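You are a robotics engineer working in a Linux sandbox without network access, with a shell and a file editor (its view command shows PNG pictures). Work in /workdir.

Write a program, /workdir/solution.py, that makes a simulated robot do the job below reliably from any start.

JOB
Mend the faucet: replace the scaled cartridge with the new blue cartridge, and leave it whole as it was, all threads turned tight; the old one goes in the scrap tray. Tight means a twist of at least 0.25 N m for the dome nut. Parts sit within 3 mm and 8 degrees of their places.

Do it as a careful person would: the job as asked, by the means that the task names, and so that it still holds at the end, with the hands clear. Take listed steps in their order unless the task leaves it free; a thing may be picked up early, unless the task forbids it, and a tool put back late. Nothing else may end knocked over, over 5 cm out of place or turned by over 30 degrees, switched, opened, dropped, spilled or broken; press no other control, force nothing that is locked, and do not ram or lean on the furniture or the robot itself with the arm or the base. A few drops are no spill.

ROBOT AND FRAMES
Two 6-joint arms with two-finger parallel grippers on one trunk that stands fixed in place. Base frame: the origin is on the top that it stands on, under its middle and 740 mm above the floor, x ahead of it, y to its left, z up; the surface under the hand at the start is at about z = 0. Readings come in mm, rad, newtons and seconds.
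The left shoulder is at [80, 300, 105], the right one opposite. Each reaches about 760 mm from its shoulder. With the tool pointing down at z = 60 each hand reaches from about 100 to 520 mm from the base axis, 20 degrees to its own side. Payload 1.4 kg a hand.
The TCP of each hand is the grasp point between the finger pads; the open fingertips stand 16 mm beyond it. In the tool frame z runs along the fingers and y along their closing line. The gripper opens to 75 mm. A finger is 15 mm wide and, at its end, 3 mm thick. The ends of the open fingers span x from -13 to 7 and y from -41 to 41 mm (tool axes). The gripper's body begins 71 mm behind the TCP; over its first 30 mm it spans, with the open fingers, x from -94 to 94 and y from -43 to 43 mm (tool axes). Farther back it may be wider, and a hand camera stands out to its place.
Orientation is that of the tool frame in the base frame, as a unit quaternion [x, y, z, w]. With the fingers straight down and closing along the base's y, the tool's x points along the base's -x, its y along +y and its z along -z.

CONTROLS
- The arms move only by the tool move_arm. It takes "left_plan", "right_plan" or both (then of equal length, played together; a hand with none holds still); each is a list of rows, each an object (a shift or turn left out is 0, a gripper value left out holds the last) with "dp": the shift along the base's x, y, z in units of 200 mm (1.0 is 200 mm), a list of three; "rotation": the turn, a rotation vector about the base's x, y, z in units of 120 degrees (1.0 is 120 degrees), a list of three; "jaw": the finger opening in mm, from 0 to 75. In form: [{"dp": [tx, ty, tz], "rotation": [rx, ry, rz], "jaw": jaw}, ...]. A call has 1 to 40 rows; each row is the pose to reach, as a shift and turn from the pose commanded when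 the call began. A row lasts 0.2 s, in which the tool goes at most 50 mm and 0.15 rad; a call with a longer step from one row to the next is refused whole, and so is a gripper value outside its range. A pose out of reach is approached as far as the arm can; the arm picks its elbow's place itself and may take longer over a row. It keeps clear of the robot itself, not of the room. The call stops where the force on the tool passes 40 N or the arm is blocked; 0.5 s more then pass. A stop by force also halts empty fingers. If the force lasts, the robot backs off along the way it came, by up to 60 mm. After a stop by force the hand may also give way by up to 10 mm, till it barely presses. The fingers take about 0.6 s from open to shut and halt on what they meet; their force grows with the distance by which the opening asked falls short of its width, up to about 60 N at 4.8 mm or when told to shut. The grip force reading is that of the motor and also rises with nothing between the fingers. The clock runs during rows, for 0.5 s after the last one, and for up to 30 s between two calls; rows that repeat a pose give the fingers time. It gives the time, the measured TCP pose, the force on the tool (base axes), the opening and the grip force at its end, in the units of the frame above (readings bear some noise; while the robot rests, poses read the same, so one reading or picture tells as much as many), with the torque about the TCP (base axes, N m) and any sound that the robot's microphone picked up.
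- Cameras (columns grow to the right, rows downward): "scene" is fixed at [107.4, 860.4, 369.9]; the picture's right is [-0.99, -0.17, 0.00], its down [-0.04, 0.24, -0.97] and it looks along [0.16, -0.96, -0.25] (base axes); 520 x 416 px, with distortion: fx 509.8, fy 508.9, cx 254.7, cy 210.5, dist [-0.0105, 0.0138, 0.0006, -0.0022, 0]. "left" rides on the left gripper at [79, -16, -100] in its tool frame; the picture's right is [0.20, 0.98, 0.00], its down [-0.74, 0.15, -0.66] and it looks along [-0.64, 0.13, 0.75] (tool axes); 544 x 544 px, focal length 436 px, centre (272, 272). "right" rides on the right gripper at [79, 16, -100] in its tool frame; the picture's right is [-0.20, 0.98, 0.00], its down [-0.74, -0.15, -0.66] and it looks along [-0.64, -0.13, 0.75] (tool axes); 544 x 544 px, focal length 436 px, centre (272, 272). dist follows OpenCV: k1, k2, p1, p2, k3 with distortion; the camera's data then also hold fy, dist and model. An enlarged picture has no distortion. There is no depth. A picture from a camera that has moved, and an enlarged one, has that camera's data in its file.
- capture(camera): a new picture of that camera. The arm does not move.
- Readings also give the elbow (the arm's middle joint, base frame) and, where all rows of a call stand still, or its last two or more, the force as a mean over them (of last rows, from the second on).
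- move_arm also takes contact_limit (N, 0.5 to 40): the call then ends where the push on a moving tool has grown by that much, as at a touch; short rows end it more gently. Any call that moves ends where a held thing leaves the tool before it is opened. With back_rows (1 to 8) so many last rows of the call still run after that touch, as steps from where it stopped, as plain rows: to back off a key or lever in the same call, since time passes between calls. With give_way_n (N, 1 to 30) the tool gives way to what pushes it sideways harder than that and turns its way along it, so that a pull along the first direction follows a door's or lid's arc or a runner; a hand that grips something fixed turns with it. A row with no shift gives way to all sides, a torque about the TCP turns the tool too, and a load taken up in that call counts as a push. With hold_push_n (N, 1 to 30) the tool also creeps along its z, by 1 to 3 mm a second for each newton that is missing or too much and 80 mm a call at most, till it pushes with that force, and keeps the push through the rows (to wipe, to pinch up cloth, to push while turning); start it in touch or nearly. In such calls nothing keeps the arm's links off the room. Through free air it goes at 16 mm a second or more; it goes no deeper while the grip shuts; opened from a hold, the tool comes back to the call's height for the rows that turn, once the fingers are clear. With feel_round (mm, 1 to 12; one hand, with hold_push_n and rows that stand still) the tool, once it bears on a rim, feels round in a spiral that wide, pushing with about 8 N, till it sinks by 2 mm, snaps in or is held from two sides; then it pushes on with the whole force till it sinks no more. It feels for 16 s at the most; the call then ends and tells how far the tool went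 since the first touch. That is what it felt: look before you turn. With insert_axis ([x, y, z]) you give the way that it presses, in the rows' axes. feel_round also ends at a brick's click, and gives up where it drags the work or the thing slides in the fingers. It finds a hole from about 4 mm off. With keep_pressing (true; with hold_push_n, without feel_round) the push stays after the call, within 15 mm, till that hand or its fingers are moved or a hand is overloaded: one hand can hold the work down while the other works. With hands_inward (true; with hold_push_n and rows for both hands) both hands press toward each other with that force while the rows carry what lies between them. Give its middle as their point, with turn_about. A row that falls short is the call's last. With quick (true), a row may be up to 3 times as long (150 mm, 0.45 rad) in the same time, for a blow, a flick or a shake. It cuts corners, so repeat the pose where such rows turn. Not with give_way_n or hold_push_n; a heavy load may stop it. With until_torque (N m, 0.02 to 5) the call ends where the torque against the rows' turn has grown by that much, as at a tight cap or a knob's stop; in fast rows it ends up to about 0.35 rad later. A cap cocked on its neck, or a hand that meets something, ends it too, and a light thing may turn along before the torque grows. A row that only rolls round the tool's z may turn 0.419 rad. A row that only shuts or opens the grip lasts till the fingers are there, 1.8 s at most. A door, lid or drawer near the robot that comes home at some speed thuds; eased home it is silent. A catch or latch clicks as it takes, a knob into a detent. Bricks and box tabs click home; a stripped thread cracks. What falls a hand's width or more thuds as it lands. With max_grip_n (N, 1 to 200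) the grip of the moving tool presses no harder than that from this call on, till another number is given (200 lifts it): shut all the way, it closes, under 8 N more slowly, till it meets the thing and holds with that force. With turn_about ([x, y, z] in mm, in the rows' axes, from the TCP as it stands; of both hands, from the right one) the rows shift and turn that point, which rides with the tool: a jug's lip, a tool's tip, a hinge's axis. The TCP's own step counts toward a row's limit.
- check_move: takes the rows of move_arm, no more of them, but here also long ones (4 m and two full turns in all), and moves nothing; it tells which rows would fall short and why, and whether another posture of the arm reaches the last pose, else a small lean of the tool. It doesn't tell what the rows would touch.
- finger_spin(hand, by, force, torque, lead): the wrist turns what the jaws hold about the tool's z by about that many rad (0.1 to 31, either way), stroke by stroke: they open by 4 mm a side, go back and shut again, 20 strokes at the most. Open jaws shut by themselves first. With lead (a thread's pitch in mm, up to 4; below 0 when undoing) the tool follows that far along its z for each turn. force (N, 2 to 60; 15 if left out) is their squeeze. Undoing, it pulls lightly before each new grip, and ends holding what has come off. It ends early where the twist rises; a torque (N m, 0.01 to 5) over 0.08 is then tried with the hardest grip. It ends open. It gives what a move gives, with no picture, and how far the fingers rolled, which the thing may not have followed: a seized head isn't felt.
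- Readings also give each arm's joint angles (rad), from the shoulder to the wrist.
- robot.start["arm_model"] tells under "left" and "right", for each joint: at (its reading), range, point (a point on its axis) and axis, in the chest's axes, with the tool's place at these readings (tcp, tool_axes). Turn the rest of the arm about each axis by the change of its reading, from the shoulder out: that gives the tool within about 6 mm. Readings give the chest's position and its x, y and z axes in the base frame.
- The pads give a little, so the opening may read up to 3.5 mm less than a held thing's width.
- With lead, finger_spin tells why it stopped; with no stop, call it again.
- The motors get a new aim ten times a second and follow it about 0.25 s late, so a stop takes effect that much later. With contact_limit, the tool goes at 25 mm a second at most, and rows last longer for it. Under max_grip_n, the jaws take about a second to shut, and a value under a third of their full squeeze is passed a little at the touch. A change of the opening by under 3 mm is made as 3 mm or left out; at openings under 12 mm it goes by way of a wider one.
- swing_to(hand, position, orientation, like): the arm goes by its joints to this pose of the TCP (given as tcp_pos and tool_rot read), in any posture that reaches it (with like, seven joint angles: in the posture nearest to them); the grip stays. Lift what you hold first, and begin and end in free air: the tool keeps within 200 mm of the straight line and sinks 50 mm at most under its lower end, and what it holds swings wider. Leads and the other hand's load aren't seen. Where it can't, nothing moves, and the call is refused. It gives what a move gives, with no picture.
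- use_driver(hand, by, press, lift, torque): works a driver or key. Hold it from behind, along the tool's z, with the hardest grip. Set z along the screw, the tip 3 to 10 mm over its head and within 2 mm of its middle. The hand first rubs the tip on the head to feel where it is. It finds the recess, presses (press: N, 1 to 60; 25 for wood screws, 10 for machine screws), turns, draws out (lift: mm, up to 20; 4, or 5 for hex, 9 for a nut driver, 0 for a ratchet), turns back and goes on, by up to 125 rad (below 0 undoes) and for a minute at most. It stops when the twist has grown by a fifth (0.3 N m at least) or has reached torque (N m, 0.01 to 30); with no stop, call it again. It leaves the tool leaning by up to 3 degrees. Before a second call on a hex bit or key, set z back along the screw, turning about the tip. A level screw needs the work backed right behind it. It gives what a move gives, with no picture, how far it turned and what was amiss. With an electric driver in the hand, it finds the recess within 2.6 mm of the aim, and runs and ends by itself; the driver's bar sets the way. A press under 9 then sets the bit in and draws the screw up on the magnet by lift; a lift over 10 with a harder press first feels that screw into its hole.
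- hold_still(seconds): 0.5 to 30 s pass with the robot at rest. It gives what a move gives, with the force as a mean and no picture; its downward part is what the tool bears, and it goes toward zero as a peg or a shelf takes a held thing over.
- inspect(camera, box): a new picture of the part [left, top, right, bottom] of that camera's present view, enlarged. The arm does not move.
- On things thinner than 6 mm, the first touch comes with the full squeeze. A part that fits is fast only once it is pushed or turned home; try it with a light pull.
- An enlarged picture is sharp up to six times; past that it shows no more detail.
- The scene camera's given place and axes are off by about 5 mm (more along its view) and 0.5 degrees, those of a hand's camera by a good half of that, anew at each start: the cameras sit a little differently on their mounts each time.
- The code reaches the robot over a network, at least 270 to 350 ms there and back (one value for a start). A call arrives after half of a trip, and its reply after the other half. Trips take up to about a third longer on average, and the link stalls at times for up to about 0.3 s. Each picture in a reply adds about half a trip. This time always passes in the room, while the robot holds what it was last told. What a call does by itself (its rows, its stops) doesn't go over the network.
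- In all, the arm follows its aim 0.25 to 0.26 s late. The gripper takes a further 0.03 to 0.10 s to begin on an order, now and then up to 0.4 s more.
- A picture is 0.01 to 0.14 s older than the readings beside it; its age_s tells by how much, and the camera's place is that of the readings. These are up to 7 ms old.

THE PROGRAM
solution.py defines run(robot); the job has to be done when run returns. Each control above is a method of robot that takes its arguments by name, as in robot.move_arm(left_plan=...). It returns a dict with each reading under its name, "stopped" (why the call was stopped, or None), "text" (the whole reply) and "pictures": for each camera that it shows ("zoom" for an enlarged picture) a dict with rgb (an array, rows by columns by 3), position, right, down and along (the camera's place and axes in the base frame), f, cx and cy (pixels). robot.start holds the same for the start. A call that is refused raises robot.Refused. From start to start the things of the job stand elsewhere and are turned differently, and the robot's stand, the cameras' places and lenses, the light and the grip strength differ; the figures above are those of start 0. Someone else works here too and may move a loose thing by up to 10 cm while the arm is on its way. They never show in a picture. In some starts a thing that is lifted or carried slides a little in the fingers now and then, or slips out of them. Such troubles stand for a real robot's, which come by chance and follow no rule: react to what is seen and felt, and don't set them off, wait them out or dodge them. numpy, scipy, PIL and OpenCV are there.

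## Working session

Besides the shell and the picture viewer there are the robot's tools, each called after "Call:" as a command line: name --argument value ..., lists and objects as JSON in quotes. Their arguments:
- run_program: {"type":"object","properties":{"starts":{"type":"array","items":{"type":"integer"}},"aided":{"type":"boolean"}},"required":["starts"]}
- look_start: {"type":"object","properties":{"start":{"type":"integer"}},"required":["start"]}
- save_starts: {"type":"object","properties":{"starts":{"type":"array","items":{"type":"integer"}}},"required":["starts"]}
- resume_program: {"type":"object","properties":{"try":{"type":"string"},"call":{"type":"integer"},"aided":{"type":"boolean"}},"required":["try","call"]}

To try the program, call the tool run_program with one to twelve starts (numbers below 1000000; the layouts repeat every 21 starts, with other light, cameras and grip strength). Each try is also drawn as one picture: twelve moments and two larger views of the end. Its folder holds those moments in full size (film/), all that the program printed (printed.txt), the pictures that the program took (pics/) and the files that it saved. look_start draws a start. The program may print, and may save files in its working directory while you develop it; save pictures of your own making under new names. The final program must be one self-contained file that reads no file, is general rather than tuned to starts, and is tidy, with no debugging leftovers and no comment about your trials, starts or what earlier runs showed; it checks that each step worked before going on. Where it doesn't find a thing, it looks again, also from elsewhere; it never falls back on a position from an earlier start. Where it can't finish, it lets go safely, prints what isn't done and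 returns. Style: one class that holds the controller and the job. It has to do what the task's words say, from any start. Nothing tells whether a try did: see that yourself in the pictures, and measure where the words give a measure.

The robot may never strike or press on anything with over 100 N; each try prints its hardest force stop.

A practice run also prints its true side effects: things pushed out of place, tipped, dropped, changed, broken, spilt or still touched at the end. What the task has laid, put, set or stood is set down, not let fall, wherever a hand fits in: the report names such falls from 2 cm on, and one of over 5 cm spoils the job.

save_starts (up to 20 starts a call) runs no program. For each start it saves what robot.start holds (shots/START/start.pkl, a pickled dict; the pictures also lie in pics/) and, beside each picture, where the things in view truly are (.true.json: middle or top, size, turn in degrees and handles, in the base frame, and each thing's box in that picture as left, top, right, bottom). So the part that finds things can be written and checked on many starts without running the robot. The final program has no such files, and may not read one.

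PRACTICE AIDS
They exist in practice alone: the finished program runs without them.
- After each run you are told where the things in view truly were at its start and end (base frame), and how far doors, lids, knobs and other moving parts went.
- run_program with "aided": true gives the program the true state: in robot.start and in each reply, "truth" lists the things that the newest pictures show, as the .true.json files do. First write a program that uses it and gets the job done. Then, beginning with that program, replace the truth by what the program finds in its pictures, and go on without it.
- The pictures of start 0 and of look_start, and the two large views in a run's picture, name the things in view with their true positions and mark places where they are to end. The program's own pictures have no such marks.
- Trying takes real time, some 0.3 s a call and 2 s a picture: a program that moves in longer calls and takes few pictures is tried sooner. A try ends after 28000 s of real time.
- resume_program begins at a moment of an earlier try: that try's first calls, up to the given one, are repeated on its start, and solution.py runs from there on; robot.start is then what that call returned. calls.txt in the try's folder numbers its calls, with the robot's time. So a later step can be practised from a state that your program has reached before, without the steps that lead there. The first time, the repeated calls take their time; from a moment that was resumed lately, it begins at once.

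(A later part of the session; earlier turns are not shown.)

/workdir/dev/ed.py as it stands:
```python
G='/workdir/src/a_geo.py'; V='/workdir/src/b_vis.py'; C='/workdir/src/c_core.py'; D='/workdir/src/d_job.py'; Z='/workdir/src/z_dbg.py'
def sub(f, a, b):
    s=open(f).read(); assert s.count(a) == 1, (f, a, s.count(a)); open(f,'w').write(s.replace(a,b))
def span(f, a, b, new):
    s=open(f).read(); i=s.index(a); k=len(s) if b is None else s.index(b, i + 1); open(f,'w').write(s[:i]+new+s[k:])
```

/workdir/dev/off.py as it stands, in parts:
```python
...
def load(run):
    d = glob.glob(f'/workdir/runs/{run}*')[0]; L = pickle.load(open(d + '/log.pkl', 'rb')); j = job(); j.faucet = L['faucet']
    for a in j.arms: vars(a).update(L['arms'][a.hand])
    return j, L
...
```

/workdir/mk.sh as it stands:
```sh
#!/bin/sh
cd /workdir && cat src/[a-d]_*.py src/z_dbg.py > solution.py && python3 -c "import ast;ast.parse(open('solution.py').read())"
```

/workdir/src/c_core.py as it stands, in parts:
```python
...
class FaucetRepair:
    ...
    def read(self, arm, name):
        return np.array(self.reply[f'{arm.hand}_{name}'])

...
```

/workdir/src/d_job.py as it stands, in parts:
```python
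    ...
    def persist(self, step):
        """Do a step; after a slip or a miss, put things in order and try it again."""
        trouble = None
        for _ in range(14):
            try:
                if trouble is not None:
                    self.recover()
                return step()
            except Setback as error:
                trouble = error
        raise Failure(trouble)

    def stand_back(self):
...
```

View /tmp/p.png

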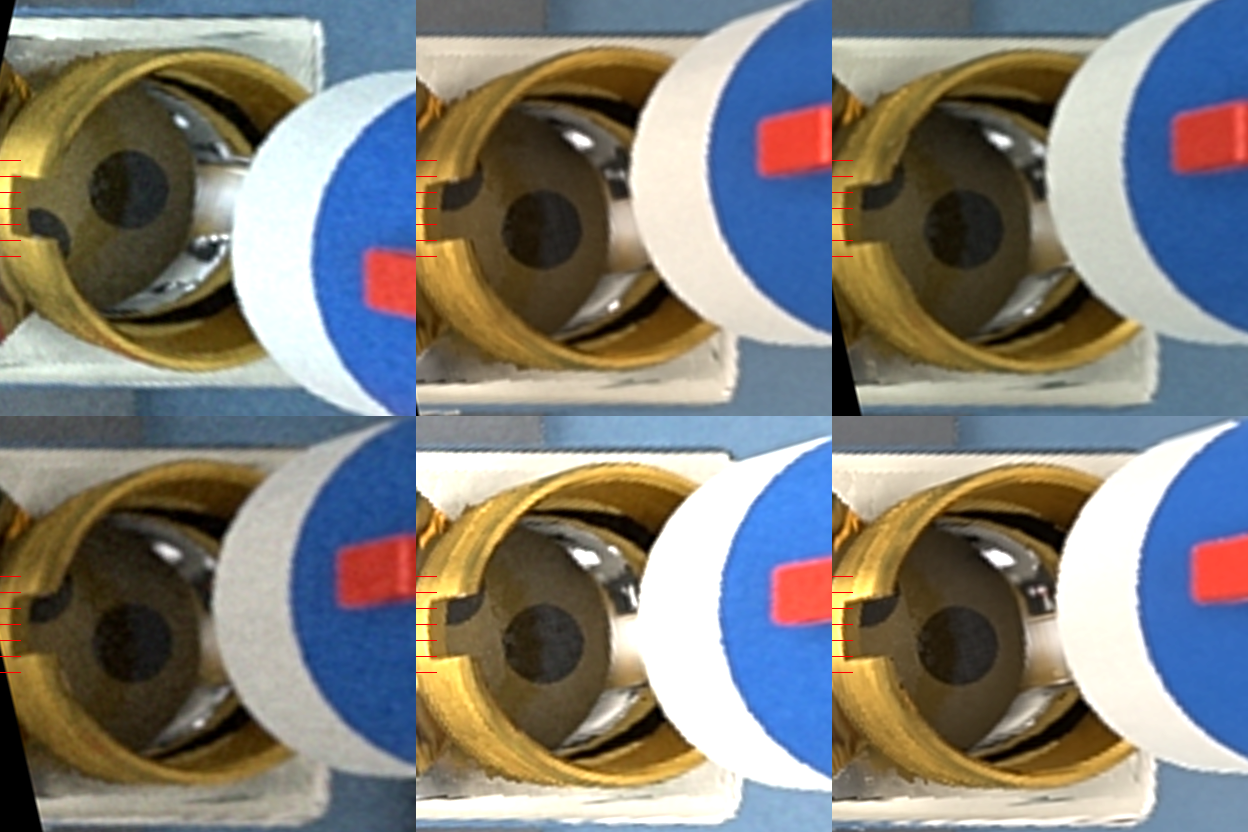

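```bash
cd /workdir/dev && cat > t6.py <<'E'
import glob, pickle, re, sys
for d in sorted(glob.glob('/workdir/runs/05[2-4]_*')):
    L = pickle.load(open(d + '/log.pkl', 'rb')); V = L['views']; txt = open(d + '/dbg.txt').read()
    st = re.findall(r'^> start_thread (\d+)', txt, re.M); ti = re.findall(r'^> tighten (\d+)', txt, re.M)
    if not st: continue
    before = [v['truth']['dome nut']['yaw'] for v in V if int(st[-1]) <= v['n'] <= int(ti[-1]) and 'dome nut' in v['fresh']][-1]
    end = [v['truth']['dome nut'] for v in V if 'dome nut' in v['fresh']][-1]
    seg = txt[txt.rindex('> tighten'):]; seg = seg[:seg.index('> refit_lever')]
    strokes = len(re.findall(r"until_torque", seg))
    print(d[-11:], 'yaw over the collar', before, 'end', end['yaw'], 'turned', (before - end['yaw']) % 360, 'strokes', strokes, 'z', end['centre'][2], 'tilt', end.get('tilt'), 'crack' in txt)
E
python3 t6.py
```

```text
052_start50 yaw over the collar -81.0 end -103.0 turned 22.0 strokes 6 z 108.0 tilt 0 False
052_start51 yaw over the collar -98.0 end -120.0 turned 22.0 strokes 6 z 108.0 tilt 0 False
052_start52 yaw over the collar -81.0 end -101.0 turned 20.0 strokes 6 z 108.0 tilt 0 False
052_start53 yaw over the collar -74.0 end -96.0 turned 22.0 strokes 6 z 108.0 tilt 0 False
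052_start54 yaw over the collar -77.0 end -98.0 turned 21.0 strokes 6 z 108.0 tilt 0 False
052_start55 yaw over the collar -75.0 end -98.0 turned 23.0 strokes 5 z 108.0 tilt 0 False
052_start56 yaw over the collar 0.0 end -113.0 turned 113.0 strokes 6 z 108.0 tilt 0 False
052_start57 yaw over the collar -83.0 end -102.0 turned 19.0 strokes 6 z 108.0 tilt 0 False
052_start59 yaw over the collar -72.0 end -92.0 turned 20.0 strokes 6 z 108.0 tilt 0 False
052_start60 yaw over the collar -82.0 end -121.0 turned 39.0 strokes 6 z 108.0 tilt 0 False
052_start61 yaw over the collar -81.0 end -100.0 turned 19.0 strokes 6 z 108.0 tilt 0 False
053_start55 yaw over the collar -78.0 end -98.0 turned 20.0 strokes 6 z 108.0 tilt 0 False
053_start58 yaw over the collar -75.0 end -95.0 turned 20.0 strokes 6 z 108.0 tilt 0 False
053_start62 yaw over the collar -81.0 end -103.0 turned 22.0 strokes 6 z 108.0 tilt 0 False
053_start63 yaw over the collar -92.0 end -112.0 turned 20.0 strokes 6 z 108.0 tilt 0 False
053_start64 yaw over the collar -85.0 end -107.0 turned 22.0 strokes 5 z 108.0 tilt 0 False
053_start65 yaw over the collar -71.0 end -93.0 turned 22.0 strokes 6 z 108.0 tilt 0 False
053_start67 yaw over the collar -57.0 end 178.0 turned 125.0 strokes 6 z 108.0 tilt 0 False
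053_start68 yaw over the collar -74.0 end -96.0 turned 22.0 strokes 6 z 108.0 tilt 0 False
053_start69 yaw over the collar -74.0 end -96.0 turned 22.0 strokes 6 z 108.0 tilt 0 False
053_start70 yaw over the collar 85.0 end 64.0 turned 21.0 strokes 6 z 108.0 tilt 0 False
053_start71 yaw over the collar -82.0 end -105.0 turned 23.0 strokes 6 z 108.0 tilt 0 False
054_start66 yaw over the collar -81.0 end -105.0 turned 24.0 strokes 6 z 108.0 tilt 0 False
054_start72 yaw over the collar -69.0 end -90.0 turned 21.0 strokes 6 z 108.0 tilt 0 False
054_start73 yaw over the collar 10.0 end -10.0 turned 20.0 strokes 6 z 108.0 tilt 0 False
054_start74 yaw over the collar -71.0 end -94.0 turned 23.0 strokes 6 z 108.0 tilt 0 False
054_start75 yaw over the collar -81.0 end -100.0 turned 19.0 strokes 6 z 108.0 tilt 0 False
054_start76 yaw over the collar -49.0 end -70.0 turned 21.0 strokes 6 z 108.0 tilt 0 False
054_start77 yaw over the collar -82.0 end -103.0 turned 21.0 strokes 6 z 108.0 tilt 0 False
054_start78 yaw over the collar -82.0 end -102.0 turned 20.0 strokes 6 z 108.0 tilt 0 False
054_start79 yaw over the collar -75.0 end -97.0 turned 22.0 strokes 6 z 108.0 tilt 0 False
054_start80 yaw over the collar -75.0 end -94.0 turned 19.0 strokes 6 z 108.0 tilt 0 False
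054_start81 yaw over the collar -78.0 end -99.0 turned 21.0 strokes 5 z 108.0 tilt 0 False
054_start82 yaw over the collar -83.0 end -103.0 turned 20.0 strokes 6 z 108.0 tilt 0 False
```

```bash
cd /workdir/dev && cat > e.py <<'E'
from ed import *
sub(D, '''            except Setback as error:
                trouble = error
''', '''            except Setback as error:
                print(f'Setback: {error}.')
                trouble = error
''')
E
python3 e.py && cd .. && ./mk.sh && cat dev/xs.sh
```

```text
#!/bin/sh
# xs.sh RUN : setbacks of each start, briefly
for d in /workdir/runs/$1_*; do echo "--- ${d##*_} $(grep -c . $d/calls.txt) $(head -c 150 $d/printed.txt | head -1)"; grep "^X\|^   !\|Error" $d/dbg.txt | grep -v "heard: pop\|heard: snap\|torque grew\|held thing left" | sed -E 's/ +/ /g; s/\[\([0-9]+\.[0-9].*//; s/Setback//; s/ out of the fingers//' | cut -c1-${2:-130}; done
```

Call:
run_program --starts '[95,96,97,98,99,100,101,102,103,104,105,106]' --aided true

```text
start 95: the program ran to its end; ended at 719 s after 276 calls; force stops 0; side effects: none; picture: runs/058_start95/film.png
truly, at the start (base frame, mm): blue cartridge middle [282.0, -17.0, 33.0], turned 15.0 degrees; dome nut middle [215.0, 50.0, 108.0], turned -90.0 degrees; lever handle middle [182.0, 50.0, 138.0], turned -90.0 degrees; scrap top [211.0, -151.0, 4.0], turned -57.0 degrees; scrap tray middle [211.0, -151.0, 15.0], turned -57.0 degrees; leaflet middle [480.0, 1.0, 133.0], turned -104.0 degrees; tool box lid middle [600.0, 541.0, 167.0], turned to -0.0 degrees (shut 0.0, open 105.0); tool box middle [601.0, 541.0, 62.0], turned -90.0 degrees
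truly, at the end (base frame, mm): dome nut middle [215.0, 50.0, 108.0], turned -95.0 degrees; lever handle middle [182.0, 50.0, 138.0], turned -90.0 degrees; scaled cartridge middle [211.0, -147.0, 37.0], turned -163.0 degrees; scrap top [211.0, -151.0, 4.0], turned -57.0 degrees; scrap tray middle [211.0, -151.0, 15.0], turned -57.0 degrees; tool box lid middle [600.0, 541.0, 167.0], turned to -0.0 degrees (shut 0.0, open 105.0)
truly, parts that move: tool box lid turns from 0 (shut) to 105 (open) degrees: -0 at the start, -0 to -0 on the way, -0 at the end
The faucet is mended.
END 276 718.9

start 96: the program ran to its end; ended at 766 s after 280 calls; force stops 0; side effects: none; picture: runs/058_start96/film.png
truly, at the start (base frame, mm): blue cartridge middle [298.0, 259.0, 33.0], turned -63.0 degrees; dome nut middle [315.0, 100.0, 108.0], turned -90.0 degrees; lever handle middle [282.0, 100.0, 138.0], turned -90.0 degrees; scrap top [199.0, -228.0, 4.0], turned -63.0 degrees; scrap tray middle [199.0, -228.0, 15.0], turned -63.0 degrees; leaflet middle [587.0, 13.0, 133.0], turned -105.0 degrees; pen pot middle [710.0, -450.0, 49.0], turned -90.0 degrees; tool box lid middle [699.0, 590.0, 167.0], turned to -0.0 degrees (shut 0.0, open 105.0); tool box middle [700.0, 590.0, 62.0], turned -90.0 degrees
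truly, at the end (base frame, mm): dome nut middle [315.0, 100.0, 108.0], turned -90.0 degrees; lever handle middle [282.0, 100.0, 138.0], turned -90.0 degrees; scrap tray middle [199.0, -228.0, 15.0], turned -63.0 degrees
truly, parts that move: tool box lid turns from 0 (shut) to 105 (open) degrees: -0 at the start, -0 to -0 on the way, -0 at the end
The faucet is mended.
END 280 765.7

start 97: the program ran to its end; ended at 773 s after 304 calls; force stops 0; side effects: none; picture: runs/058_start97/film.png
truly, at the start (base frame, mm): blue cartridge middle [274.0, 331.0, 33.0], turned 149.0 degrees; dome nut middle [265.0, 150.0, 108.0], turned -90.0 degrees; lever handle middle [232.0, 150.0, 138.0], turned -90.0 degrees; scrap top [179.0, -115.0, 4.0], turned -79.0 degrees; leaflet middle [492.0, 73.0, 133.0], turned -97.0 degrees; pen pot middle [660.0, -400.0, 49.0], turned -90.0 degrees; scrap tray middle [179.0, -115.0, 15.0], turned -79.0 degrees; tool box lid middle [649.0, 640.0, 167.0], turned to -0.0 degrees (shut 0.0, open 105.0); tool box middle [650.0, 640.0, 62.0], turned -90.0 degrees
truly, at the end (base frame, mm): dome nut middle [265.0, 150.0, 108.0], turned -130.0 degrees; lever handle middle [232.0, 150.0, 138.0], turned -90.0 degrees; scaled cartridge middle [177.0, -114.0, 37.0], turned -164.0 degrees; scrap top [179.0, -115.0, 4.0], turned -79.0 degrees
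truly, parts that move: tool box lid turns from 0 (shut) to 105 (open) degrees: -0 at the start, -0 to -0 on the way, -0 at the end
The faucet is mended.
END 304 772.4

start 98: the program ran to its end; ended at 759 s after 286 calls; force stops 0; side effects: none; picture: runs/058_start98/film.png
truly, at the start (base frame, mm): blue cartridge middle [272.0, 202.0, 33.0], turned -168.0 degrees; dome nut middle [315.0, 100.0, 108.0], turned -90.0 degrees; lever handle middle [282.0, 100.0, 138.0], turned -90.0 degrees; scrap tray middle [187.0, -179.0, 15.0], turned -70.0 degrees; leaflet middle [634.0, 138.0, 133.0], turned -108.0 degrees; pen pot middle [710.0, -450.0, 49.0], turned -90.0 degrees; tool box lid middle [699.0, 590.0, 167.0], turned to -0.0 degrees (shut 0.0, open 105.0); tool box middle [700.0, 590.0, 62.0], turned -90.0 degrees
truly, at the end (base frame, mm): dome nut middle [315.0, 100.0, 108.0], turned 80.0 degrees; lever handle middle [282.0, 100.0, 138.0], turned -90.0 degrees; scaled cartridge middle [190.0, -174.0, 37.0], turned -166.0 degrees; scrap top [187.0, -179.0, 4.0], turned -70.0 degrees; scrap tray middle [187.0, -179.0, 15.0], turned -70.0 degrees
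truly, parts that move: tool box lid turns from 0 (shut) to 105 (open) degrees: -0 at the start, -0 to -0 on the way, -0 at the end
The faucet is mended.
END 286 758.4

start 99: the program ran to its end; ended at 897 s after 346 calls; force stops 0; side effects: none; picture: runs/058_start99/film.png
truly, at the start (base frame, mm): blue cartridge middle [318.0, 233.0, 33.0], turned 138.0 degrees; dome nut middle [315.0, 100.0, 108.0], turned -90.0 degrees; lever handle middle [282.0, 100.0, 138.0], turned -90.0 degrees; scrap top [205.0, -168.0, 4.0], turned -72.0 degrees; scrap tray middle [205.0, -168.0, 15.0], turned -72.0 degrees; leaflet middle [592.0, 118.0, 133.0], turned -83.0 degrees; pen pot middle [710.0, -450.0, 49.0], turned -90.0 degrees; tool box lid middle [699.0, 590.0, 167.0], turned to -0.0 degrees (shut 0.0, open 105.0); tool box middle [700.0, 590.0, 62.0], turned -90.0 degrees
truly, at the end (base frame, mm): dome nut middle [315.0, 100.0, 108.0], turned -120.0 degrees; lever handle middle [282.0, 100.0, 138.0], turned -90.0 degrees; scaled cartridge middle [203.0, -167.0, 37.0], turned -165.0 degrees; scrap top [205.0, -168.0, 4.0], turned -72.0 degrees; scrap tray middle [205.0, -168.0, 15.0], turned -72.0 degrees
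truly, parts that move: tool box lid turns from 0 (shut) to 105 (open) degrees: -0 at the start, -0 to -0 on the way, -0 at the end
Setback: the lever slipped out of the fingers.
Setback: the dome nut slipped out of the fingers.
The faucet is mended.
END 346 896.6

start 100: the program ran to its end; ended at 888 s after 332 calls; force stops 0; side effects: none; picture: runs/058_start100/film.png
truly, at the start (base frame, mm): blue cartridge middle [200.0, 150.0, 33.0], turned 148.0 degrees; dome nut middle [315.0, 100.0, 108.0], turned -90.0 degrees; lever handle middle [282.0, 100.0, 138.0], turned -90.0 degrees; scrap tray middle [289.0, -152.0, 15.0], turned -75.0 degrees; leaflet middle [535.0, -11.0, 133.0], turned -110.0 degrees; pen pot middle [710.0, -450.0, 49.0], turned -90.0 degrees; tool box lid middle [699.0, 590.0, 167.0], turned to -0.0 degrees (shut 0.0, open 105.0); tool box middle [700.0, 590.0, 62.0], turned -90.0 degrees
truly, at the end (base frame, mm): dome nut middle [315.0, 100.0, 108.0], turned -99.0 degrees; lever handle middle [282.0, 100.0, 138.0], turned -91.0 degrees; scaled cartridge middle [285.0, -149.0, 37.0], turned -149.0 degrees; scrap top [289.0, -152.0, 4.0], turned -75.0 degrees; scrap tray middle [289.0, -152.0, 15.0], turned -75.0 degrees
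truly, parts that move: tool box lid turns from 0 (shut) to 105 (open) degrees: -0 at the start, -0 to -0 on the way, -0 at the end
Setback: the lever slipped out of the fingers.
The faucet is mended.
END 332 887.5

start 101: the program ran to its end; ended at 899 s after 355 calls; force stops 0; side effects: none; picture: runs/058_start101/film.png
truly, at the start (base frame, mm): blue cartridge middle [222.0, 249.0, 33.0], turned 128.0 degrees; dome nut middle [315.0, 150.0, 108.0], turned -90.0 degrees; lever handle middle [282.0, 150.0, 138.0], turned -90.0 degrees; scrap tray middle [324.0, -155.0, 15.0], turned -55.0 degrees; leaflet middle [650.0, 169.0, 133.0], turned -88.0 degrees; pen pot middle [710.0, -400.0, 49.0], turned -90.0 degrees
truly, at the end (base frame, mm): dome nut middle [315.0, 150.0, 108.0], turned -92.0 degrees; lever handle middle [282.0, 150.0, 138.0], turned -90.0 degrees
The faucet is mended.
END 355 898.6

start 102: the program ran to its end; ended at 836 s after 325 calls; force stops 0; side effects: none; picture: runs/058_start102/film.png
truly, at the start (base frame, mm): blue cartridge middle [311.0, 222.0, 33.0], turned -149.0 degrees; dome nut middle [315.0, 100.0, 108.0], turned -90.0 degrees; lever handle middle [282.0, 100.0, 138.0], turned -90.0 degrees; scrap tray middle [194.0, -120.0, 15.0], turned -60.0 degrees; leaflet middle [599.0, 50.0, 133.0], turned -94.0 degrees; pen pot middle [710.0, -450.0, 49.0], turned -90.0 degrees; tool box lid middle [699.0, 590.0, 167.0], turned to -0.0 degrees (shut 0.0, open 105.0); tool box middle [700.0, 590.0, 62.0], turned -90.0 degrees
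truly, at the end (base frame, mm): lever handle middle [282.0, 100.0, 138.0], turned -90.0 degrees; scaled cartridge middle [196.0, -121.0, 37.0], turned -163.0 degrees; scrap top [194.0, -120.0, 4.0], turned -60.0 degrees
truly, parts that move: tool box lid turns from 0 (shut) to 105 (open) degrees: -0 at the start, -0 to -0 on the way, -0 at the end
Setback: the lever is not where it was.
The faucet is mended.
END 325 836.1

start 103: the program ran to its end; ended at 692 s after 272 calls; force stops 0; side effects: none; picture: runs/058_start103/film.png
truly, at the start (base frame, mm): blue cartridge middle [217.0, 182.0, 33.0], turned -9.0 degrees; dome nut middle [315.0, 100.0, 108.0], turned -90.0 degrees; lever handle middle [282.0, 100.0, 138.0], turned -90.0 degrees; scrap top [175.0, -68.0, 4.0], turned -129.0 degrees; leaflet middle [629.0, 114.0, 133.0], turned -97.0 degrees; scrap tray middle [175.0, -68.0, 15.0], turned -129.0 degrees; pen pot middle [710.0, -450.0, 49.0], turned -90.0 degrees; tool box lid middle [699.0, 590.0, 167.0], turned to -0.0 degrees (shut 0.0, open 105.0); tool box middle [700.0, 590.0, 62.0], turned -90.0 degrees
truly, at the end (base frame, mm): dome nut middle [315.0, 100.0, 108.0], turned -103.0 degrees; lever handle middle [282.0, 100.0, 138.0], turned -90.0 degrees; scaled cartridge middle [174.0, -64.0, 37.0], turned -165.0 degrees; scrap top [175.0, -68.0, 4.0], turned -129.0 degrees
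truly, parts that move: tool box lid turns from 0 (shut) to 105 (open) degrees: -0 at the start, -0 to -0 on the way, -0 at the end
The faucet is mended.
END 272 691.9

start 104: the program ran to its end; ended at 750 s after 293 calls; force stops 0; side effects: none; picture: runs/058_start104/film.png
truly, at the start (base frame, mm): blue cartridge middle [206.0, 231.0, 33.0], turned 101.0 degrees; dome nut middle [315.0, 100.0, 108.0], turned -90.0 degrees; lever handle middle [282.0, 100.0, 138.0], turned -90.0 degrees; scrap top [218.0, -158.0, 4.0], turned -70.0 degrees; scrap tray middle [218.0, -158.0, 15.0], turned -70.0 degrees; leaflet middle [519.0, 39.0, 133.0], turned -93.0 degrees; pen pot middle [710.0, -450.0, 49.0], turned -90.0 degrees; tool box lid middle [699.0, 590.0, 167.0], turned to -0.0 degrees (shut 0.0, open 105.0); tool box middle [700.0, 590.0, 62.0], turned -90.0 degrees
truly, at the end (base frame, mm): dome nut middle [315.0, 100.0, 108.0], turned -102.0 degrees; lever handle middle [282.0, 100.0, 138.0], turned -90.0 degrees; scaled cartridge middle [217.0, -157.0, 37.0], turned -161.0 degrees; scrap top [218.0, -158.0, 4.0], turned -70.0 degrees; scrap tray middle [218.0, -158.0, 15.0], turned -70.0 degrees
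truly, parts that move: tool box lid turns from 0 (shut) to 105 (open) degrees: -0 at the start, -0 to -0 on the way, -0 at the end
The faucet is mended.
END 293 749.7

start 105: the program ran to its end; ended at 768 s after 295 calls; force stops 0; side effects: none; picture: runs/058_start105/film.png
truly, at the start (base frame, mm): blue cartridge middle [234.0, 294.0, 33.0], turned -89.0 degrees; dome nut middle [315.0, 100.0, 108.0], turned -90.0 degrees; lever handle middle [282.0, 100.0, 138.0], turned -90.0 degrees; scrap tray middle [338.0, -122.0, 15.0], turned -71.0 degrees; leaflet middle [594.0, 56.0, 133.0], turned -101.0 degrees; pen pot middle [710.0, -450.0, 49.0], turned -90.0 degrees; tool box middle [700.0, 590.0, 62.0], turned -90.0 degrees
truly, at the end (base frame, mm): dome nut middle [315.0, 100.0, 108.0], turned -98.0 degrees; lever handle middle [282.0, 100.0, 138.0], turned -90.0 degrees; scaled cartridge middle [338.0, -120.0, 37.0], turned -148.0 degrees; scrap top [338.0, -122.0, 4.0], turned -71.0 degrees
truly, parts that move: tool box lid turns from 0 (shut) to 105 (open) degrees: -0 at the start, -0 to -0 on the way, -0 at the end
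Setback: the lever is not where it was.
The faucet is mended.
END 295 767.3

start 106: the program ran to its end; ended at 809 s after 306 calls; force stops 0; side effects: none; picture: runs/058_start106/film.png
truly, at the start (base frame, mm): blue cartridge middle [240.0, 328.0, 33.0], turned 4.0 degrees; dome nut middle [315.0, 150.0, 108.0], turned -90.0 degrees; lever handle middle [282.0, 150.0, 138.0], turned -90.0 degrees; scrap tray middle [297.0, -172.0, 15.0], turned -91.0 degrees; leaflet middle [528.0, 139.0, 133.0], turned -105.0 degrees; pen pot middle [710.0, -400.0, 49.0], turned -90.0 degrees
truly, at the end (base frame, mm): dome nut middle [315.0, 150.0, 108.0], turned -100.0 degrees; lever handle middle [282.0, 150.0, 138.0], turned -89.0 degrees; scaled cartridge middle [302.0, -173.0, 37.0], turned -155.0 degrees; scrap tray middle [298.0, -173.0, 15.0], turned -91.0 degrees
truly, parts that move: tool box lid turns from 0 (shut) to 105 (open) degrees: -0 at the start, -0 to -0 on the way, -0 at the end
The faucet is mended.
END 306 809.2
```

```bash
cd /workdir/dev && cat > ok.py <<'E'
import glob, pickle, re, sys, numpy as np
for d in sorted(glob.glob(f'/workdir/runs/{sys.argv[1]}_*'), key=lambda d: int(d.split('start')[-1])):
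    V = pickle.load(open(d + '/log.pkl', 'rb'))['views']; T = V[-1]['truth']; txt = open(d + '/dbg.txt').read()
    c = lambda n: np.array(T[n]['centre']); nut = c('dome nut')
    tz = re.findall(r'twist .*? tz (\S+)', txt); peck = [len(re.findall(r'^    settle', s.split('  home')[0], re.M)) for s in txt.split('> enter')[1:]]
    F = max(np.linalg.norm(np.array(f.split(), float)) for f in re.findall(r' F \[(.*?)\]', txt))
    print(d.split('start')[-1], 'blue', c('blue cartridge') - nut, T['blue cartridge']['yaw'], 'nut', nut[2], tz[-1:], 'lever', c('lever handle') - nut, T['lever handle']['yaw'],
          'old', c('scaled cartridge') - c('scrap tray'), 'pecks', peck, 'relays', txt.count('> relay'), 'hooks', txt.count('> hook_on'), 'Fmax', round(F))
E
python3 ok.py 058; ./xs.sh 058 | grep -v "^---"; for s in 102 105; do grep -B7 -A6 "X pick_up" ../runs/058_start$s/dbg.txt | grep "spot\|there" | sed -E 's/array//; s/ +/ /g' | cut -c1-170; done
```

```text
95 blue [-1.  0.  3.] -91.0 nut 108.0 ['0.82'] lever [-33.   0.  30.] -90.0 old [ 0.  4. 22.] pecks [1, 1] relays 0 hooks 1 Fmax 19
96 blue [-1.  0.  3.] -89.0 nut 108.0 ['0.76'] lever [-33.   0.  30.] -90.0 old [-1.  3. 22.] pecks [1, 1] relays 0 hooks 1 Fmax 20
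97 blue [-1.  0.  3.] -91.0 nut 108.0 ['0.83'] lever [-33.   0.  30.] -90.0 old [-2.  1. 22.] pecks [2, 1] relays 1 hooks 1 Fmax 19
98 blue [-1.  0.  3.] -91.0 nut 108.0 ['0.76'] lever [-33.   0.  30.] -90.0 old [ 3.  5. 22.] pecks [1, 1] relays 0 hooks 1 Fmax 19
99 blue [-1.  0.  3.] -91.0 nut 108.0 ['0.81'] lever [-33.   0.  30.] -90.0 old [-2.  1. 22.] pecks [2, 1] relays 1 hooks 1 Fmax 19
100 blue [-1.  0.  3.] -93.0 nut 108.0 ['0.80'] lever [-33.   0.  30.] -91.0 old [-4.  3. 22.] pecks [1, 3] relays 1 hooks 1 Fmax 20
101 blue [-1.  0.  3.] -87.0 nut 108.0 ['0.79'] lever [-33.   0.  30.] -90.0 old [ 1.  4. 22.] pecks [1, 3] relays 1 hooks 1 Fmax 21
102 blue [-1.  0.  3.] -90.0 nut 108.0 ['0.80'] lever [-33.   0.  30.] -90.0 old [ 2. -1. 22.] pecks [1, 1] relays 1 hooks 1 Fmax 21
103 blue [-1.  0.  3.] -91.0 nut 108.0 ['0.76'] lever [-33.   0.  30.] -90.0 old [-1.  4. 22.] pecks [2, 1] relays 0 hooks 1 Fmax 17
104 blue [-1.  0.  3.] -90.0 nut 108.0 ['0.80'] lever [-33.   0.  30.] -90.0 old [-1.  1. 22.] pecks [1, 1] relays 1 hooks 1 Fmax 20
105 blue [-1.  0.  3.] -89.0 nut 108.0 ['0.83'] lever [-33.   0.  30.] -90.0 old [ 0.  2. 22.] pecks [1, 1] relays 0 hooks 1 Fmax 21
106 blue [-1.  0.  3.] -89.0 nut 108.0 ['0.87'] lever [-33.   0.  30.] -89.0 old [ 4.  0. 22.] pecks [1, 1] relays 0 hooks 1 Fmax 19
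X set_down 51: ('the lever slipped')
 ! 215 ["left hand out of reach, approached as far as the arm can: row 1 (row 1: the arm can't take that pose from this posture; s
X pick_up 234: ('the lever is not where it was')
X pick_up 238: ('the lever is not where it was')
 ! 249 ["left hand out of reach, approached as far as the arm can: row 1 (row 1: the arm can't take that pose from this posture; s
X set_down 39: ('the lever slipped')
X start_thread 217: ('the dome nut slipped')
 spot 230 lever True [(205, 0.9, 0, 0.02, 4332), (205, 0.9, 0, 0.02, 4323)] (([166.1, -0.3, -0.6]), 0, 'err [-0.7 0.7 -1.1] yaw 0 tilt 0/0')
 there 232 lever True 158 0.93 m0.03 err [-2.7 -0.9 -0.9] yaw -0 tilt 1/0
 there 234 lever False 24 0.12 m0.32 err [ 51.8 -51.3 -0.9] yaw 15 tilt 1/0
 spot 238 lever True [(240, 0.95, 0, 0.02, 4527), (240, 0.95, 0, 0.02, 4527)] (([110.7, 51.4, -1.6]), 0, 'err [-1.3 2.4 -2.1] yaw 1 tilt 1/0')
 spot 241 lever True [(216, 0.94, 0, 0.02, 4265), (216, 0.94, 0, 0.02, 4265)] (([110.1, 52.9, -1.3]), 0, 'err [-1.8 3.9 -1.8] yaw 0 tilt 0/0')
 spot 234 lever True [(216, 0.9, 0, 0.02, 3621), (216, 0.9, 0, 0.02, 3621)] (([436.3, 314.9, 0.7]), 0, 'err [1.6 2.4 0.2] yaw -0 tilt 0/0')
 there 236 lever True 153 0.91 m0.03 err [ 3.1 1. -0.9] yaw -1 tilt 0/0
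 there 238 lever False 0 0.00 m0.29 err [ -9.3 -86.6 -0.9] yaw 12 tilt 0/0
 spot 242 lever True [(228, 0.94, 0, 0.02, 1745), (227, 0.94, 0, 0.02, 1738)] (([448.3, 406.9, 0.2]), 0, 'err [ 0.8 6.9 -0.3] yaw 0 tilt 1/0')
 spot 246 lever True [(213, 0.88, 0, 0.02, 4608), (209, 0.87, 0, 0.02, 4579)] (([449.6, 406.3, 1.1]), 0, 'err [2.2 6.2 0.6] yaw 0 tilt 1/0')
```

Call:
run_program --starts '[107,108,109,110,111,112,113,114,115,116,117,118]' --aided true

```text
start 107: the program ran to its end; ended at 724 s after 292 calls; force stops 0; side effects: none; picture: runs/059_start107/film.png
truly, at the start (base frame, mm): blue cartridge middle [254.0, 134.0, 33.0], turned 118.0 degrees; dome nut middle [265.0, -50.0, 108.0], turned -90.0 degrees; lever handle middle [232.0, -50.0, 138.0], turned -90.0 degrees; scrap top [345.0, -207.0, 4.0], turned -114.0 degrees; scrap tray middle [345.0, -207.0, 15.0], turned -114.0 degrees; leaflet middle [573.0, -73.0, 133.0], turned -94.0 degrees; tool box lid middle [649.0, 440.0, 167.0], turned to -0.0 degrees (shut 0.0, open 105.0); tool box middle [650.0, 440.0, 62.0], turned -90.0 degrees; pen pot middle [660.0, -600.0, 49.0], turned -90.0 degrees
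truly, at the end (base frame, mm): blue cartridge middle [263.0, -50.0, 111.0], turned -95.0 degrees; dome nut middle [265.0, -50.0, 108.0], turned -105.0 degrees; lever handle middle [232.0, -50.0, 138.0], turned -90.0 degrees; scaled cartridge middle [342.0, -210.0, 37.0], turned -72.0 degrees; scrap top [345.0, -207.0, 4.0], turned -114.0 degrees; scrap tray middle [345.0, -207.0, 15.0], turned -114.0 degrees
truly, parts that move: tool box lid turns from 0 (shut) to 105 (open) degrees: -0 at the start, -0 to -0 on the way, -0 at the end
The faucet is mended.
END 292 723.8

start 108: the program ran to its end; ended at 854 s after 322 calls; force stops 0; side effects: none; picture: runs/059_start108/film.png
truly, at the start (base frame, mm): blue cartridge middle [443.0, 210.0, 33.0], turned 93.0 degrees; dome nut middle [315.0, 100.0, 108.0], turned -90.0 degrees; lever handle middle [282.0, 100.0, 138.0], turned -90.0 degrees; scrap top [248.0, -200.0, 4.0], turned -76.0 degrees; scrap tray middle [248.0, -200.0, 15.0], turned -76.0 degrees; leaflet middle [600.0, -29.0, 133.0], turned -85.0 degrees; pen pot middle [710.0, -450.0, 49.0], turned -90.0 degrees; tool box lid middle [699.0, 590.0, 167.0], turned to -0.0 degrees (shut 0.0, open 105.0); tool box middle [700.0, 590.0, 62.0], turned -90.0 degrees
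truly, at the end (base frame, mm): dome nut middle [315.0, 100.0, 108.0], turned -102.0 degrees; lever handle middle [282.0, 100.0, 138.0], turned -90.0 degrees; scaled cartridge middle [244.0, -203.0, 37.0], turned -154.0 degrees; scrap top [248.0, -201.0, 4.0], turned -76.0 degrees; scrap tray middle [248.0, -201.0, 15.0], turned -76.0 degrees
truly, parts that move: tool box lid turns from 0 (shut) to 105 (open) degrees: -0 at the start, -0 to -0 on the way, -0 at the end
Setback: the new cartridge is not where it was.
The faucet is mended.
END 322 853.4

start 109: the program ran to its end; ended at 733 s after 284 calls; force stops 0; side effects: none; picture: runs/059_start109/film.png
truly, at the start (base frame, mm): blue cartridge middle [130.0, 23.0, 33.0], turned 11.0 degrees; dome nut middle [315.0, -100.0, 108.0], turned -90.0 degrees; lever handle middle [282.0, -100.0, 138.0], turned -90.0 degrees; scrap top [200.0, -418.0, 4.0], turned -110.0 degrees; scrap tray middle [200.0, -418.0, 15.0], turned -110.0 degrees; leaflet middle [572.0, -84.0, 133.0], turned -80.0 degrees; tool box lid middle [699.0, 390.0, 167.0], turned to -0.0 degrees (shut 0.0, open 105.0); tool box middle [700.0, 390.0, 62.0], turned -90.0 degrees
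truly, at the end (base frame, mm): blue cartridge middle [314.0, -101.0, 111.0], turned -93.0 degrees; dome nut middle [315.0, -100.0, 108.0], turned -113.0 degrees; lever handle middle [282.0, -100.0, 138.0], turned -90.0 degrees; scaled cartridge middle [198.0, -415.0, 37.0], turned -162.0 degrees; scrap top [200.0, -418.0, 4.0], turned -110.0 degrees; scrap tray middle [200.0, -418.0, 15.0], turned -110.0 degrees
truly, parts that move: tool box lid turns from 0 (shut) to 105 (open) degrees: -0 at the start, -0 to -0 on the way, -0 at the end
The faucet is mended.
END 284 733.0

start 110: the program ran to its end; ended at 1244 s after 383 calls; force stops 0; side effects: none; picture: runs/059_start110/film.png
truly, at the start (base frame, mm): blue cartridge middle [33.0, 81.0, 33.0], turned -88.0 degrees; dome nut middle [215.0, 0.0, 108.0], turned -90.0 degrees; lever handle middle [182.0, 0.0, 138.0], turned -90.0 degrees; scrap tray middle [257.0, -174.0, 15.0], turned -88.0 degrees; leaflet middle [501.0, 25.0, 133.0], turned -81.0 degrees; pen pot middle [610.0, -550.0, 49.0], turned -90.0 degrees; tool box lid middle [599.0, 490.0, 167.0], turned to -0.0 degrees (shut 0.0, open 105.0); tool box middle [600.0, 490.0, 62.0], turned -90.0 degrees
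truly, at the end (base frame, mm): blue cartridge middle [214.0, 1.0, 111.0], turned -93.0 degrees; dome nut middle [215.0, 0.0, 108.0], turned -96.0 degrees; lever handle middle [392.0, 165.0, 53.0], turned -82.0 degrees; scaled cartridge middle [259.0, -170.0, 37.0], turned 175.0 degrees; scrap top [257.0, -174.0, 4.0], turned -88.0 degrees; scrap tray middle [257.0, -174.0, 15.0], turned -88.0 degrees; tool box lid middle [599.0, 490.0, 167.0], turned to -0.0 degrees (shut 0.0, open 105.0)
truly, parts that move: tool box lid turns from 0 (shut) to 105 (open) degrees: -0 at the start, -0 to -0 on the way, -0 at the end
Setback: the lever slipped out of the fingers.
Setback: the lever slipped out of the fingers.
Stopped, because the lever is not to be found. Not done: press the lever on; check the scrap tray.
END 383 1243.8

start 111: the program ran to its end; ended at 955 s after 345 calls; force stops 0; side effects: none; picture: runs/059_start111/film.png
truly, at the start (base frame, mm): blue cartridge middle [138.0, 148.0, 33.0], turned -92.0 degrees; dome nut middle [215.0, 0.0, 108.0], turned -90.0 degrees; lever handle middle [182.0, 0.0, 138.0], turned -90.0 degrees; scrap tray middle [243.0, -319.0, 15.0], turned -53.0 degrees; leaflet middle [523.0, -50.0, 133.0], turned -81.0 degrees; tool box lid middle [599.0, 490.0, 167.0], turned to -0.0 degrees (shut 0.0, open 105.0); tool box middle [600.0, 490.0, 62.0], turned -90.0 degrees; pen pot middle [610.0, -550.0, 49.0], turned -90.0 degrees
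truly, at the end (base frame, mm): dome nut middle [215.0, 0.0, 108.0], turned -94.0 degrees; lever handle middle [182.0, 0.0, 138.0], turned -90.0 degrees; scaled cartridge middle [244.0, -328.0, 37.0], turned -160.0 degrees; scrap tray middle [243.0, -319.0, 15.0], turned -53.0 degrees
truly, parts that move: tool box lid turns from 0 (shut) to 105 (open) degrees: -0 at the start, -0 to -0 on the way, -0 at the end
Setback: the lever slipped out of the fingers.
Setback: the new cartridge slipped out of the fingers.
Setback: the lever is not where it was.
The faucet is mended.
END 345 955.1

start 112: the program ran to its end; ended at 744 s after 291 calls; force stops 0; side effects: none; picture: runs/059_start112/film.png
truly, at the start (base frame, mm): blue cartridge middle [254.0, 213.0, 33.0], turned -22.0 degrees; dome nut middle [265.0, 50.0, 108.0], turned -90.0 degrees; lever handle middle [232.0, 50.0, 138.0], turned -90.0 degrees; scrap top [313.0, -243.0, 4.0], turned -52.0 degrees; scrap tray middle [313.0, -243.0, 15.0], turned -52.0 degrees; leaflet middle [573.0, -36.0, 133.0], turned -71.0 degrees; pen pot middle [660.0, -500.0, 49.0], turned -90.0 degrees; tool box middle [650.0, 540.0, 62.0], turned -90.0 degrees
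truly, at the end (base frame, mm): dome nut middle [265.0, 50.0, 108.0], turned -102.0 degrees; lever handle middle [232.0, 50.0, 138.0], turned -90.0 degrees; scaled cartridge middle [314.0, -244.0, 37.0], turned -154.0 degrees; scrap top [313.0, -243.0, 4.0], turned -52.0 degrees; scrap tray middle [313.0, -243.0, 15.0], turned -52.0 degrees
truly, parts that move: tool box lid turns from 0 (shut) to 105 (open) degrees: -0 at the start, -0 to -0 on the way, -0 at the end
Setback: the new cartridge is not where it was.
The faucet is mended.
END 291 744.3

start 113: the program ran to its end; ended at 723 s after 275 calls; force stops 0; side effects: none; picture: runs/059_start113/film.png
truly, at the start (base frame, mm): blue cartridge middle [287.0, 241.0, 33.0], turned -37.0 degrees; dome nut middle [315.0, 100.0, 108.0], turned -90.0 degrees; lever handle middle [282.0, 100.0, 138.0], turned -90.0 degrees; scrap top [233.0, -204.0, 4.0], turned -123.0 degrees; scrap tray middle [233.0, -204.0, 15.0], turned -123.0 degrees; leaflet middle [604.0, -13.0, 133.0], turned -95.0 degrees; pen pot middle [710.0, -450.0, 49.0], turned -90.0 degrees; tool box middle [700.0, 590.0, 62.0], turned -90.0 degrees
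truly, at the end (base frame, mm): dome nut middle [315.0, 100.0, 108.0], turned -103.0 degrees; lever handle middle [282.0, 100.0, 138.0], turned -90.0 degrees; scaled cartridge middle [233.0, -201.0, 37.0], turned -162.0 degrees; scrap top [233.0, -204.0, 4.0], turned -123.0 degrees; scrap tray middle [233.0, -204.0, 15.0], turned -123.0 degrees
truly, parts that move: tool box lid turns from 0 (shut) to 105 (open) degrees: -0 at the start, -0 to -0 on the way, -0 at the end
The faucet is mended.
END 275 722.5

start 114: the program ran to its end; ended at 1493 s after 471 calls; force stops 0; side effects: none; picture: runs/059_start114/film.png
truly, at the start (base frame, mm): blue cartridge middle [-2.0, 88.0, 33.0], turned -154.0 degrees; dome nut middle [215.0, -50.0, 108.0], turned -90.0 degrees; lever handle middle [182.0, -50.0, 138.0], turned -90.0 degrees; scrap tray middle [217.0, -230.0, 15.0], turned -70.0 degrees; leaflet middle [466.0, -174.0, 133.0], turned -89.0 degrees; tool box lid middle [599.0, 440.0, 167.0], turned to -0.0 degrees (shut 0.0, open 105.0); tool box middle [600.0, 440.0, 62.0], turned -90.0 degrees
truly, at the end (base frame, mm): blue cartridge middle [214.0, -51.0, 111.0], turned -89.0 degrees; dome nut middle [215.0, -50.0, 108.0], turned 56.0 degrees; lever handle middle [102.0, -9.0, 14.0], turned 62.0 degrees; scaled cartridge middle [214.0, -231.0, 37.0], turned -97.0 degrees; scrap top [217.0, -230.0, 4.0], turned -70.0 degrees; scrap tray middle [217.0, -230.0, 15.0], turned -70.0 degrees
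truly, parts that move: tool box lid turns from 0 (shut) to 105 (open) degrees: -0 at the start, -0 to -0 on the way, -0 at the end
Setback: the dome nut slipped out of the fingers.
Setback: the lever slipped out of the fingers.
Setback: the lever slipped out of the fingers.
Setback: the lever slipped out of the fingers.
Stopped, because the lever lies where no hand can take it. Not done: press the lever on; check the scrap tray.
END 471 1492.5

start 115: the program ran to its end; ended at 833 s after 296 calls; force stops 0; side effects: none; picture: runs/059_start115/film.png
truly, at the start (base frame, mm): blue cartridge middle [190.0, 56.0, 33.0], turned 179.0 degrees; dome nut middle [315.0, 100.0, 108.0], turned -90.0 degrees; lever handle middle [282.0, 100.0, 138.0], turned -90.0 degrees; scrap top [316.0, -235.0, 4.0], turned -73.0 degrees; scrap tray middle [316.0, -235.0, 15.0], turned -73.0 degrees; leaflet middle [600.0, 18.0, 133.0], turned -78.0 degrees; pen pot middle [710.0, -450.0, 49.0], turned -90.0 degrees; tool box lid middle [699.0, 590.0, 167.0], turned to -0.0 degrees (shut 0.0, open 105.0); tool box middle [700.0, 590.0, 62.0], turned -90.0 degrees
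truly, at the end (base frame, mm): dome nut middle [315.0, 100.0, 108.0], turned -101.0 degrees; lever handle middle [282.0, 100.0, 138.0], turned -90.0 degrees; scaled cartridge middle [322.0, -243.0, 37.0], turned -156.0 degrees; scrap top [316.0, -235.0, 4.0], turned -73.0 degrees; scrap tray middle [316.0, -235.0, 15.0], turned -73.0 degrees
truly, parts that move: tool box lid turns from 0 (shut) to 105 (open) degrees: -0 at the start, -0 to -0 on the way, -0 at the end
Setback: the lever slipped out of the fingers.
The faucet is mended.
END 296 833.0

start 116: the program ran to its end; ended at 721 s after 275 calls; force stops 0; side effects: none; picture: runs/059_start116/film.png
truly, at the start (base frame, mm): blue cartridge middle [282.0, -17.0, 33.0], turned 15.0 degrees; dome nut middle [215.0, 50.0, 108.0], turned -90.0 degrees; lever handle middle [182.0, 50.0, 138.0], turned -90.0 degrees; scrap top [211.0, -151.0, 4.0], turned -57.0 degrees; scrap tray middle [211.0, -151.0, 15.0], turned -57.0 degrees; leaflet middle [480.0, 1.0, 133.0], turned -104.0 degrees; pen pot middle [610.0, -500.0, 49.0], turned -90.0 degrees; tool box lid middle [600.0, 541.0, 167.0], turned to -0.0 degrees (shut 0.0, open 105.0); tool box middle [601.0, 541.0, 62.0], turned -90.0 degrees
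truly, at the end (base frame, mm): dome nut middle [215.0, 50.0, 108.0], turned -99.0 degrees; lever handle middle [182.0, 50.0, 138.0], turned -90.0 degrees; scaled cartridge middle [212.0, -146.0, 37.0], turned -163.0 degrees; scrap top [211.0, -151.0, 4.0], turned -57.0 degrees; scrap tray middle [211.0, -151.0, 15.0], turned -57.0 degrees; tool box lid middle [600.0, 541.0, 167.0], turned to -0.0 degrees (shut 0.0, open 105.0)
truly, parts that move: tool box lid turns from 0 (shut) to 105 (open) degrees: -0 at the start, -0 to -0 on the way, -0 at the end
Setback: the dome nut is not where it was.
The faucet is mended.
END 275 720.6

start 117: the program ran to its end; ended at 754 s after 294 calls; force stops 0; side effects: none; picture: runs/059_start117/film.png
truly, at the start (base frame, mm): blue cartridge middle [298.0, 259.0, 33.0], turned -63.0 degrees; dome nut middle [315.0, 100.0, 108.0], turned -90.0 degrees; lever handle middle [282.0, 100.0, 138.0], turned -90.0 degrees; scrap tray middle [199.0, -228.0, 15.0], turned -63.0 degrees; leaflet middle [587.0, 13.0, 133.0], turned -105.0 degrees; pen pot middle [710.0, -450.0, 49.0], turned -90.0 degrees; tool box lid middle [699.0, 590.0, 167.0], turned to -0.0 degrees (shut 0.0, open 105.0); tool box middle [700.0, 590.0, 62.0], turned -90.0 degrees
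truly, at the end (base frame, mm): dome nut middle [315.0, 100.0, 108.0], turned -99.0 degrees; lever handle middle [282.0, 100.0, 138.0], turned -90.0 degrees; scaled cartridge middle [199.0, -228.0, 37.0], turned -164.0 degrees; scrap tray middle [199.0, -228.0, 15.0], turned -63.0 degrees
truly, parts that move: tool box lid turns from 0 (shut) to 105 (open) degrees: -0 at the start, -0 to -0 on the way, -0 at the end
The faucet is mended.
END 294 754.4

start 118: the program ran to its end; ended at 845 s after 336 calls; force stops 0; side effects: none; picture: runs/059_start118/film.png
truly, at the start (base frame, mm): blue cartridge middle [274.0, 331.0, 33.0], turned 149.0 degrees; dome nut middle [265.0, 150.0, 108.0], turned -90.0 degrees; lever handle middle [232.0, 150.0, 138.0], turned -90.0 degrees; leaflet middle [492.0, 73.0, 133.0], turned -97.0 degrees; pen pot middle [660.0, -400.0, 49.0], turned -90.0 degrees; scrap tray middle [179.0, -115.0, 15.0], turned -79.0 degrees; tool box middle [650.0, 640.0, 62.0], turned -90.0 degrees
truly, at the end (base frame, mm): dome nut middle [265.0, 150.0, 108.0], turned -99.0 degrees; lever handle middle [232.0, 150.0, 138.0], turned -90.0 degrees; scaled cartridge middle [179.0, -117.0, 37.0], turned -164.0 degrees; scrap top [179.0, -115.0, 4.0], turned -79.0 degrees
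truly, parts that move: tool box lid turns from 0 (shut) to 105 (open) degrees: -0 at the start, -0 to -0 on the way, -0 at the end
Setback: the dome nut slipped out of the fingers.
Setback: the dome nut slipped out of the fingers.
The faucet is mended.
END 336 845.2
```

```bash
cd /workdir/dev && python3 ok.py 059
```

```text
107 blue [-2.  0.  3.] -95.0 nut 108.0 ['0.81'] lever [-33.   0.  30.] -90.0 old [-3. -3. 22.] pecks [1, 1] relays 1 hooks 1 Fmax 18
108 blue [-1.  0.  3.] -90.0 nut 108.0 ['0.79'] lever [-33.   0.  30.] -90.0 old [-4. -2. 22.] pecks [1, 1] relays 0 hooks 1 Fmax 20
109 blue [-1. -1.  3.] -93.0 nut 108.0 ['0.84'] lever [-33.   0.  30.] -90.0 old [-2.  3. 22.] pecks [1, 1] relays 0 hooks 1 Fmax 21
110 blue [-1.  1.  3.] -93.0 nut 108.0 ['0.78'] lever [177. 165. -55.] -82.0 old [ 2.  4. 22.] pecks [1] relays 0 hooks 1 Fmax 12
111 blue [-1.  0.  3.] -90.0 nut 108.0 ['0.78'] lever [-33.   0.  30.] -90.0 old [ 1. -9. 22.] pecks [1, 1] relays 0 hooks 1 Fmax 20
112 blue [-1.  0.  3.] -91.0 nut 108.0 ['0.79'] lever [-33.   0.  30.] -90.0 old [ 1. -1. 22.] pecks [1, 1] relays 0 hooks 1 Fmax 17
113 blue [-1.  0.  3.] -89.0 nut 108.0 ['0.80'] lever [-33.   0.  30.] -90.0 old [ 0.  3. 22.] pecks [1, 1] relays 0 hooks 1 Fmax 18
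114 blue [-1. -1.  3.] -89.0 nut 108.0 ['0.76'] lever [-113.   41.  -94.] 62.0 old [-3. -1. 22.] pecks [1] relays 4 hooks 1 Fmax 14
115 blue [-1.  0.  3.] -92.0 nut 108.0 ['0.86'] lever [-33.   0.  30.] -90.0 old [ 6. -8. 22.] pecks [1, 1] relays 0 hooks 1 Fmax 21
116 blue [-1.  1.  3.] -90.0 nut 108.0 ['0.80'] lever [-33.   0.  30.] -90.0 old [ 1.  5. 22.] pecks [1, 1] relays 0 hooks 1 Fmax 19
117 blue [-2.  0.  3.] -91.0 nut 108.0 ['0.79'] lever [-33.   0.  30.] -90.0 old [ 0.  0. 22.] pecks [1, 1] relays 0 hooks 1 Fmax 21
118 blue [-1.  0.  3.] -92.0 nut 108.0 ['0.89'] lever [-33.   0.  30.] -90.0 old [ 0. -2. 22.] pecks [1, 1] relays 1 hooks 1 Fmax 19
```

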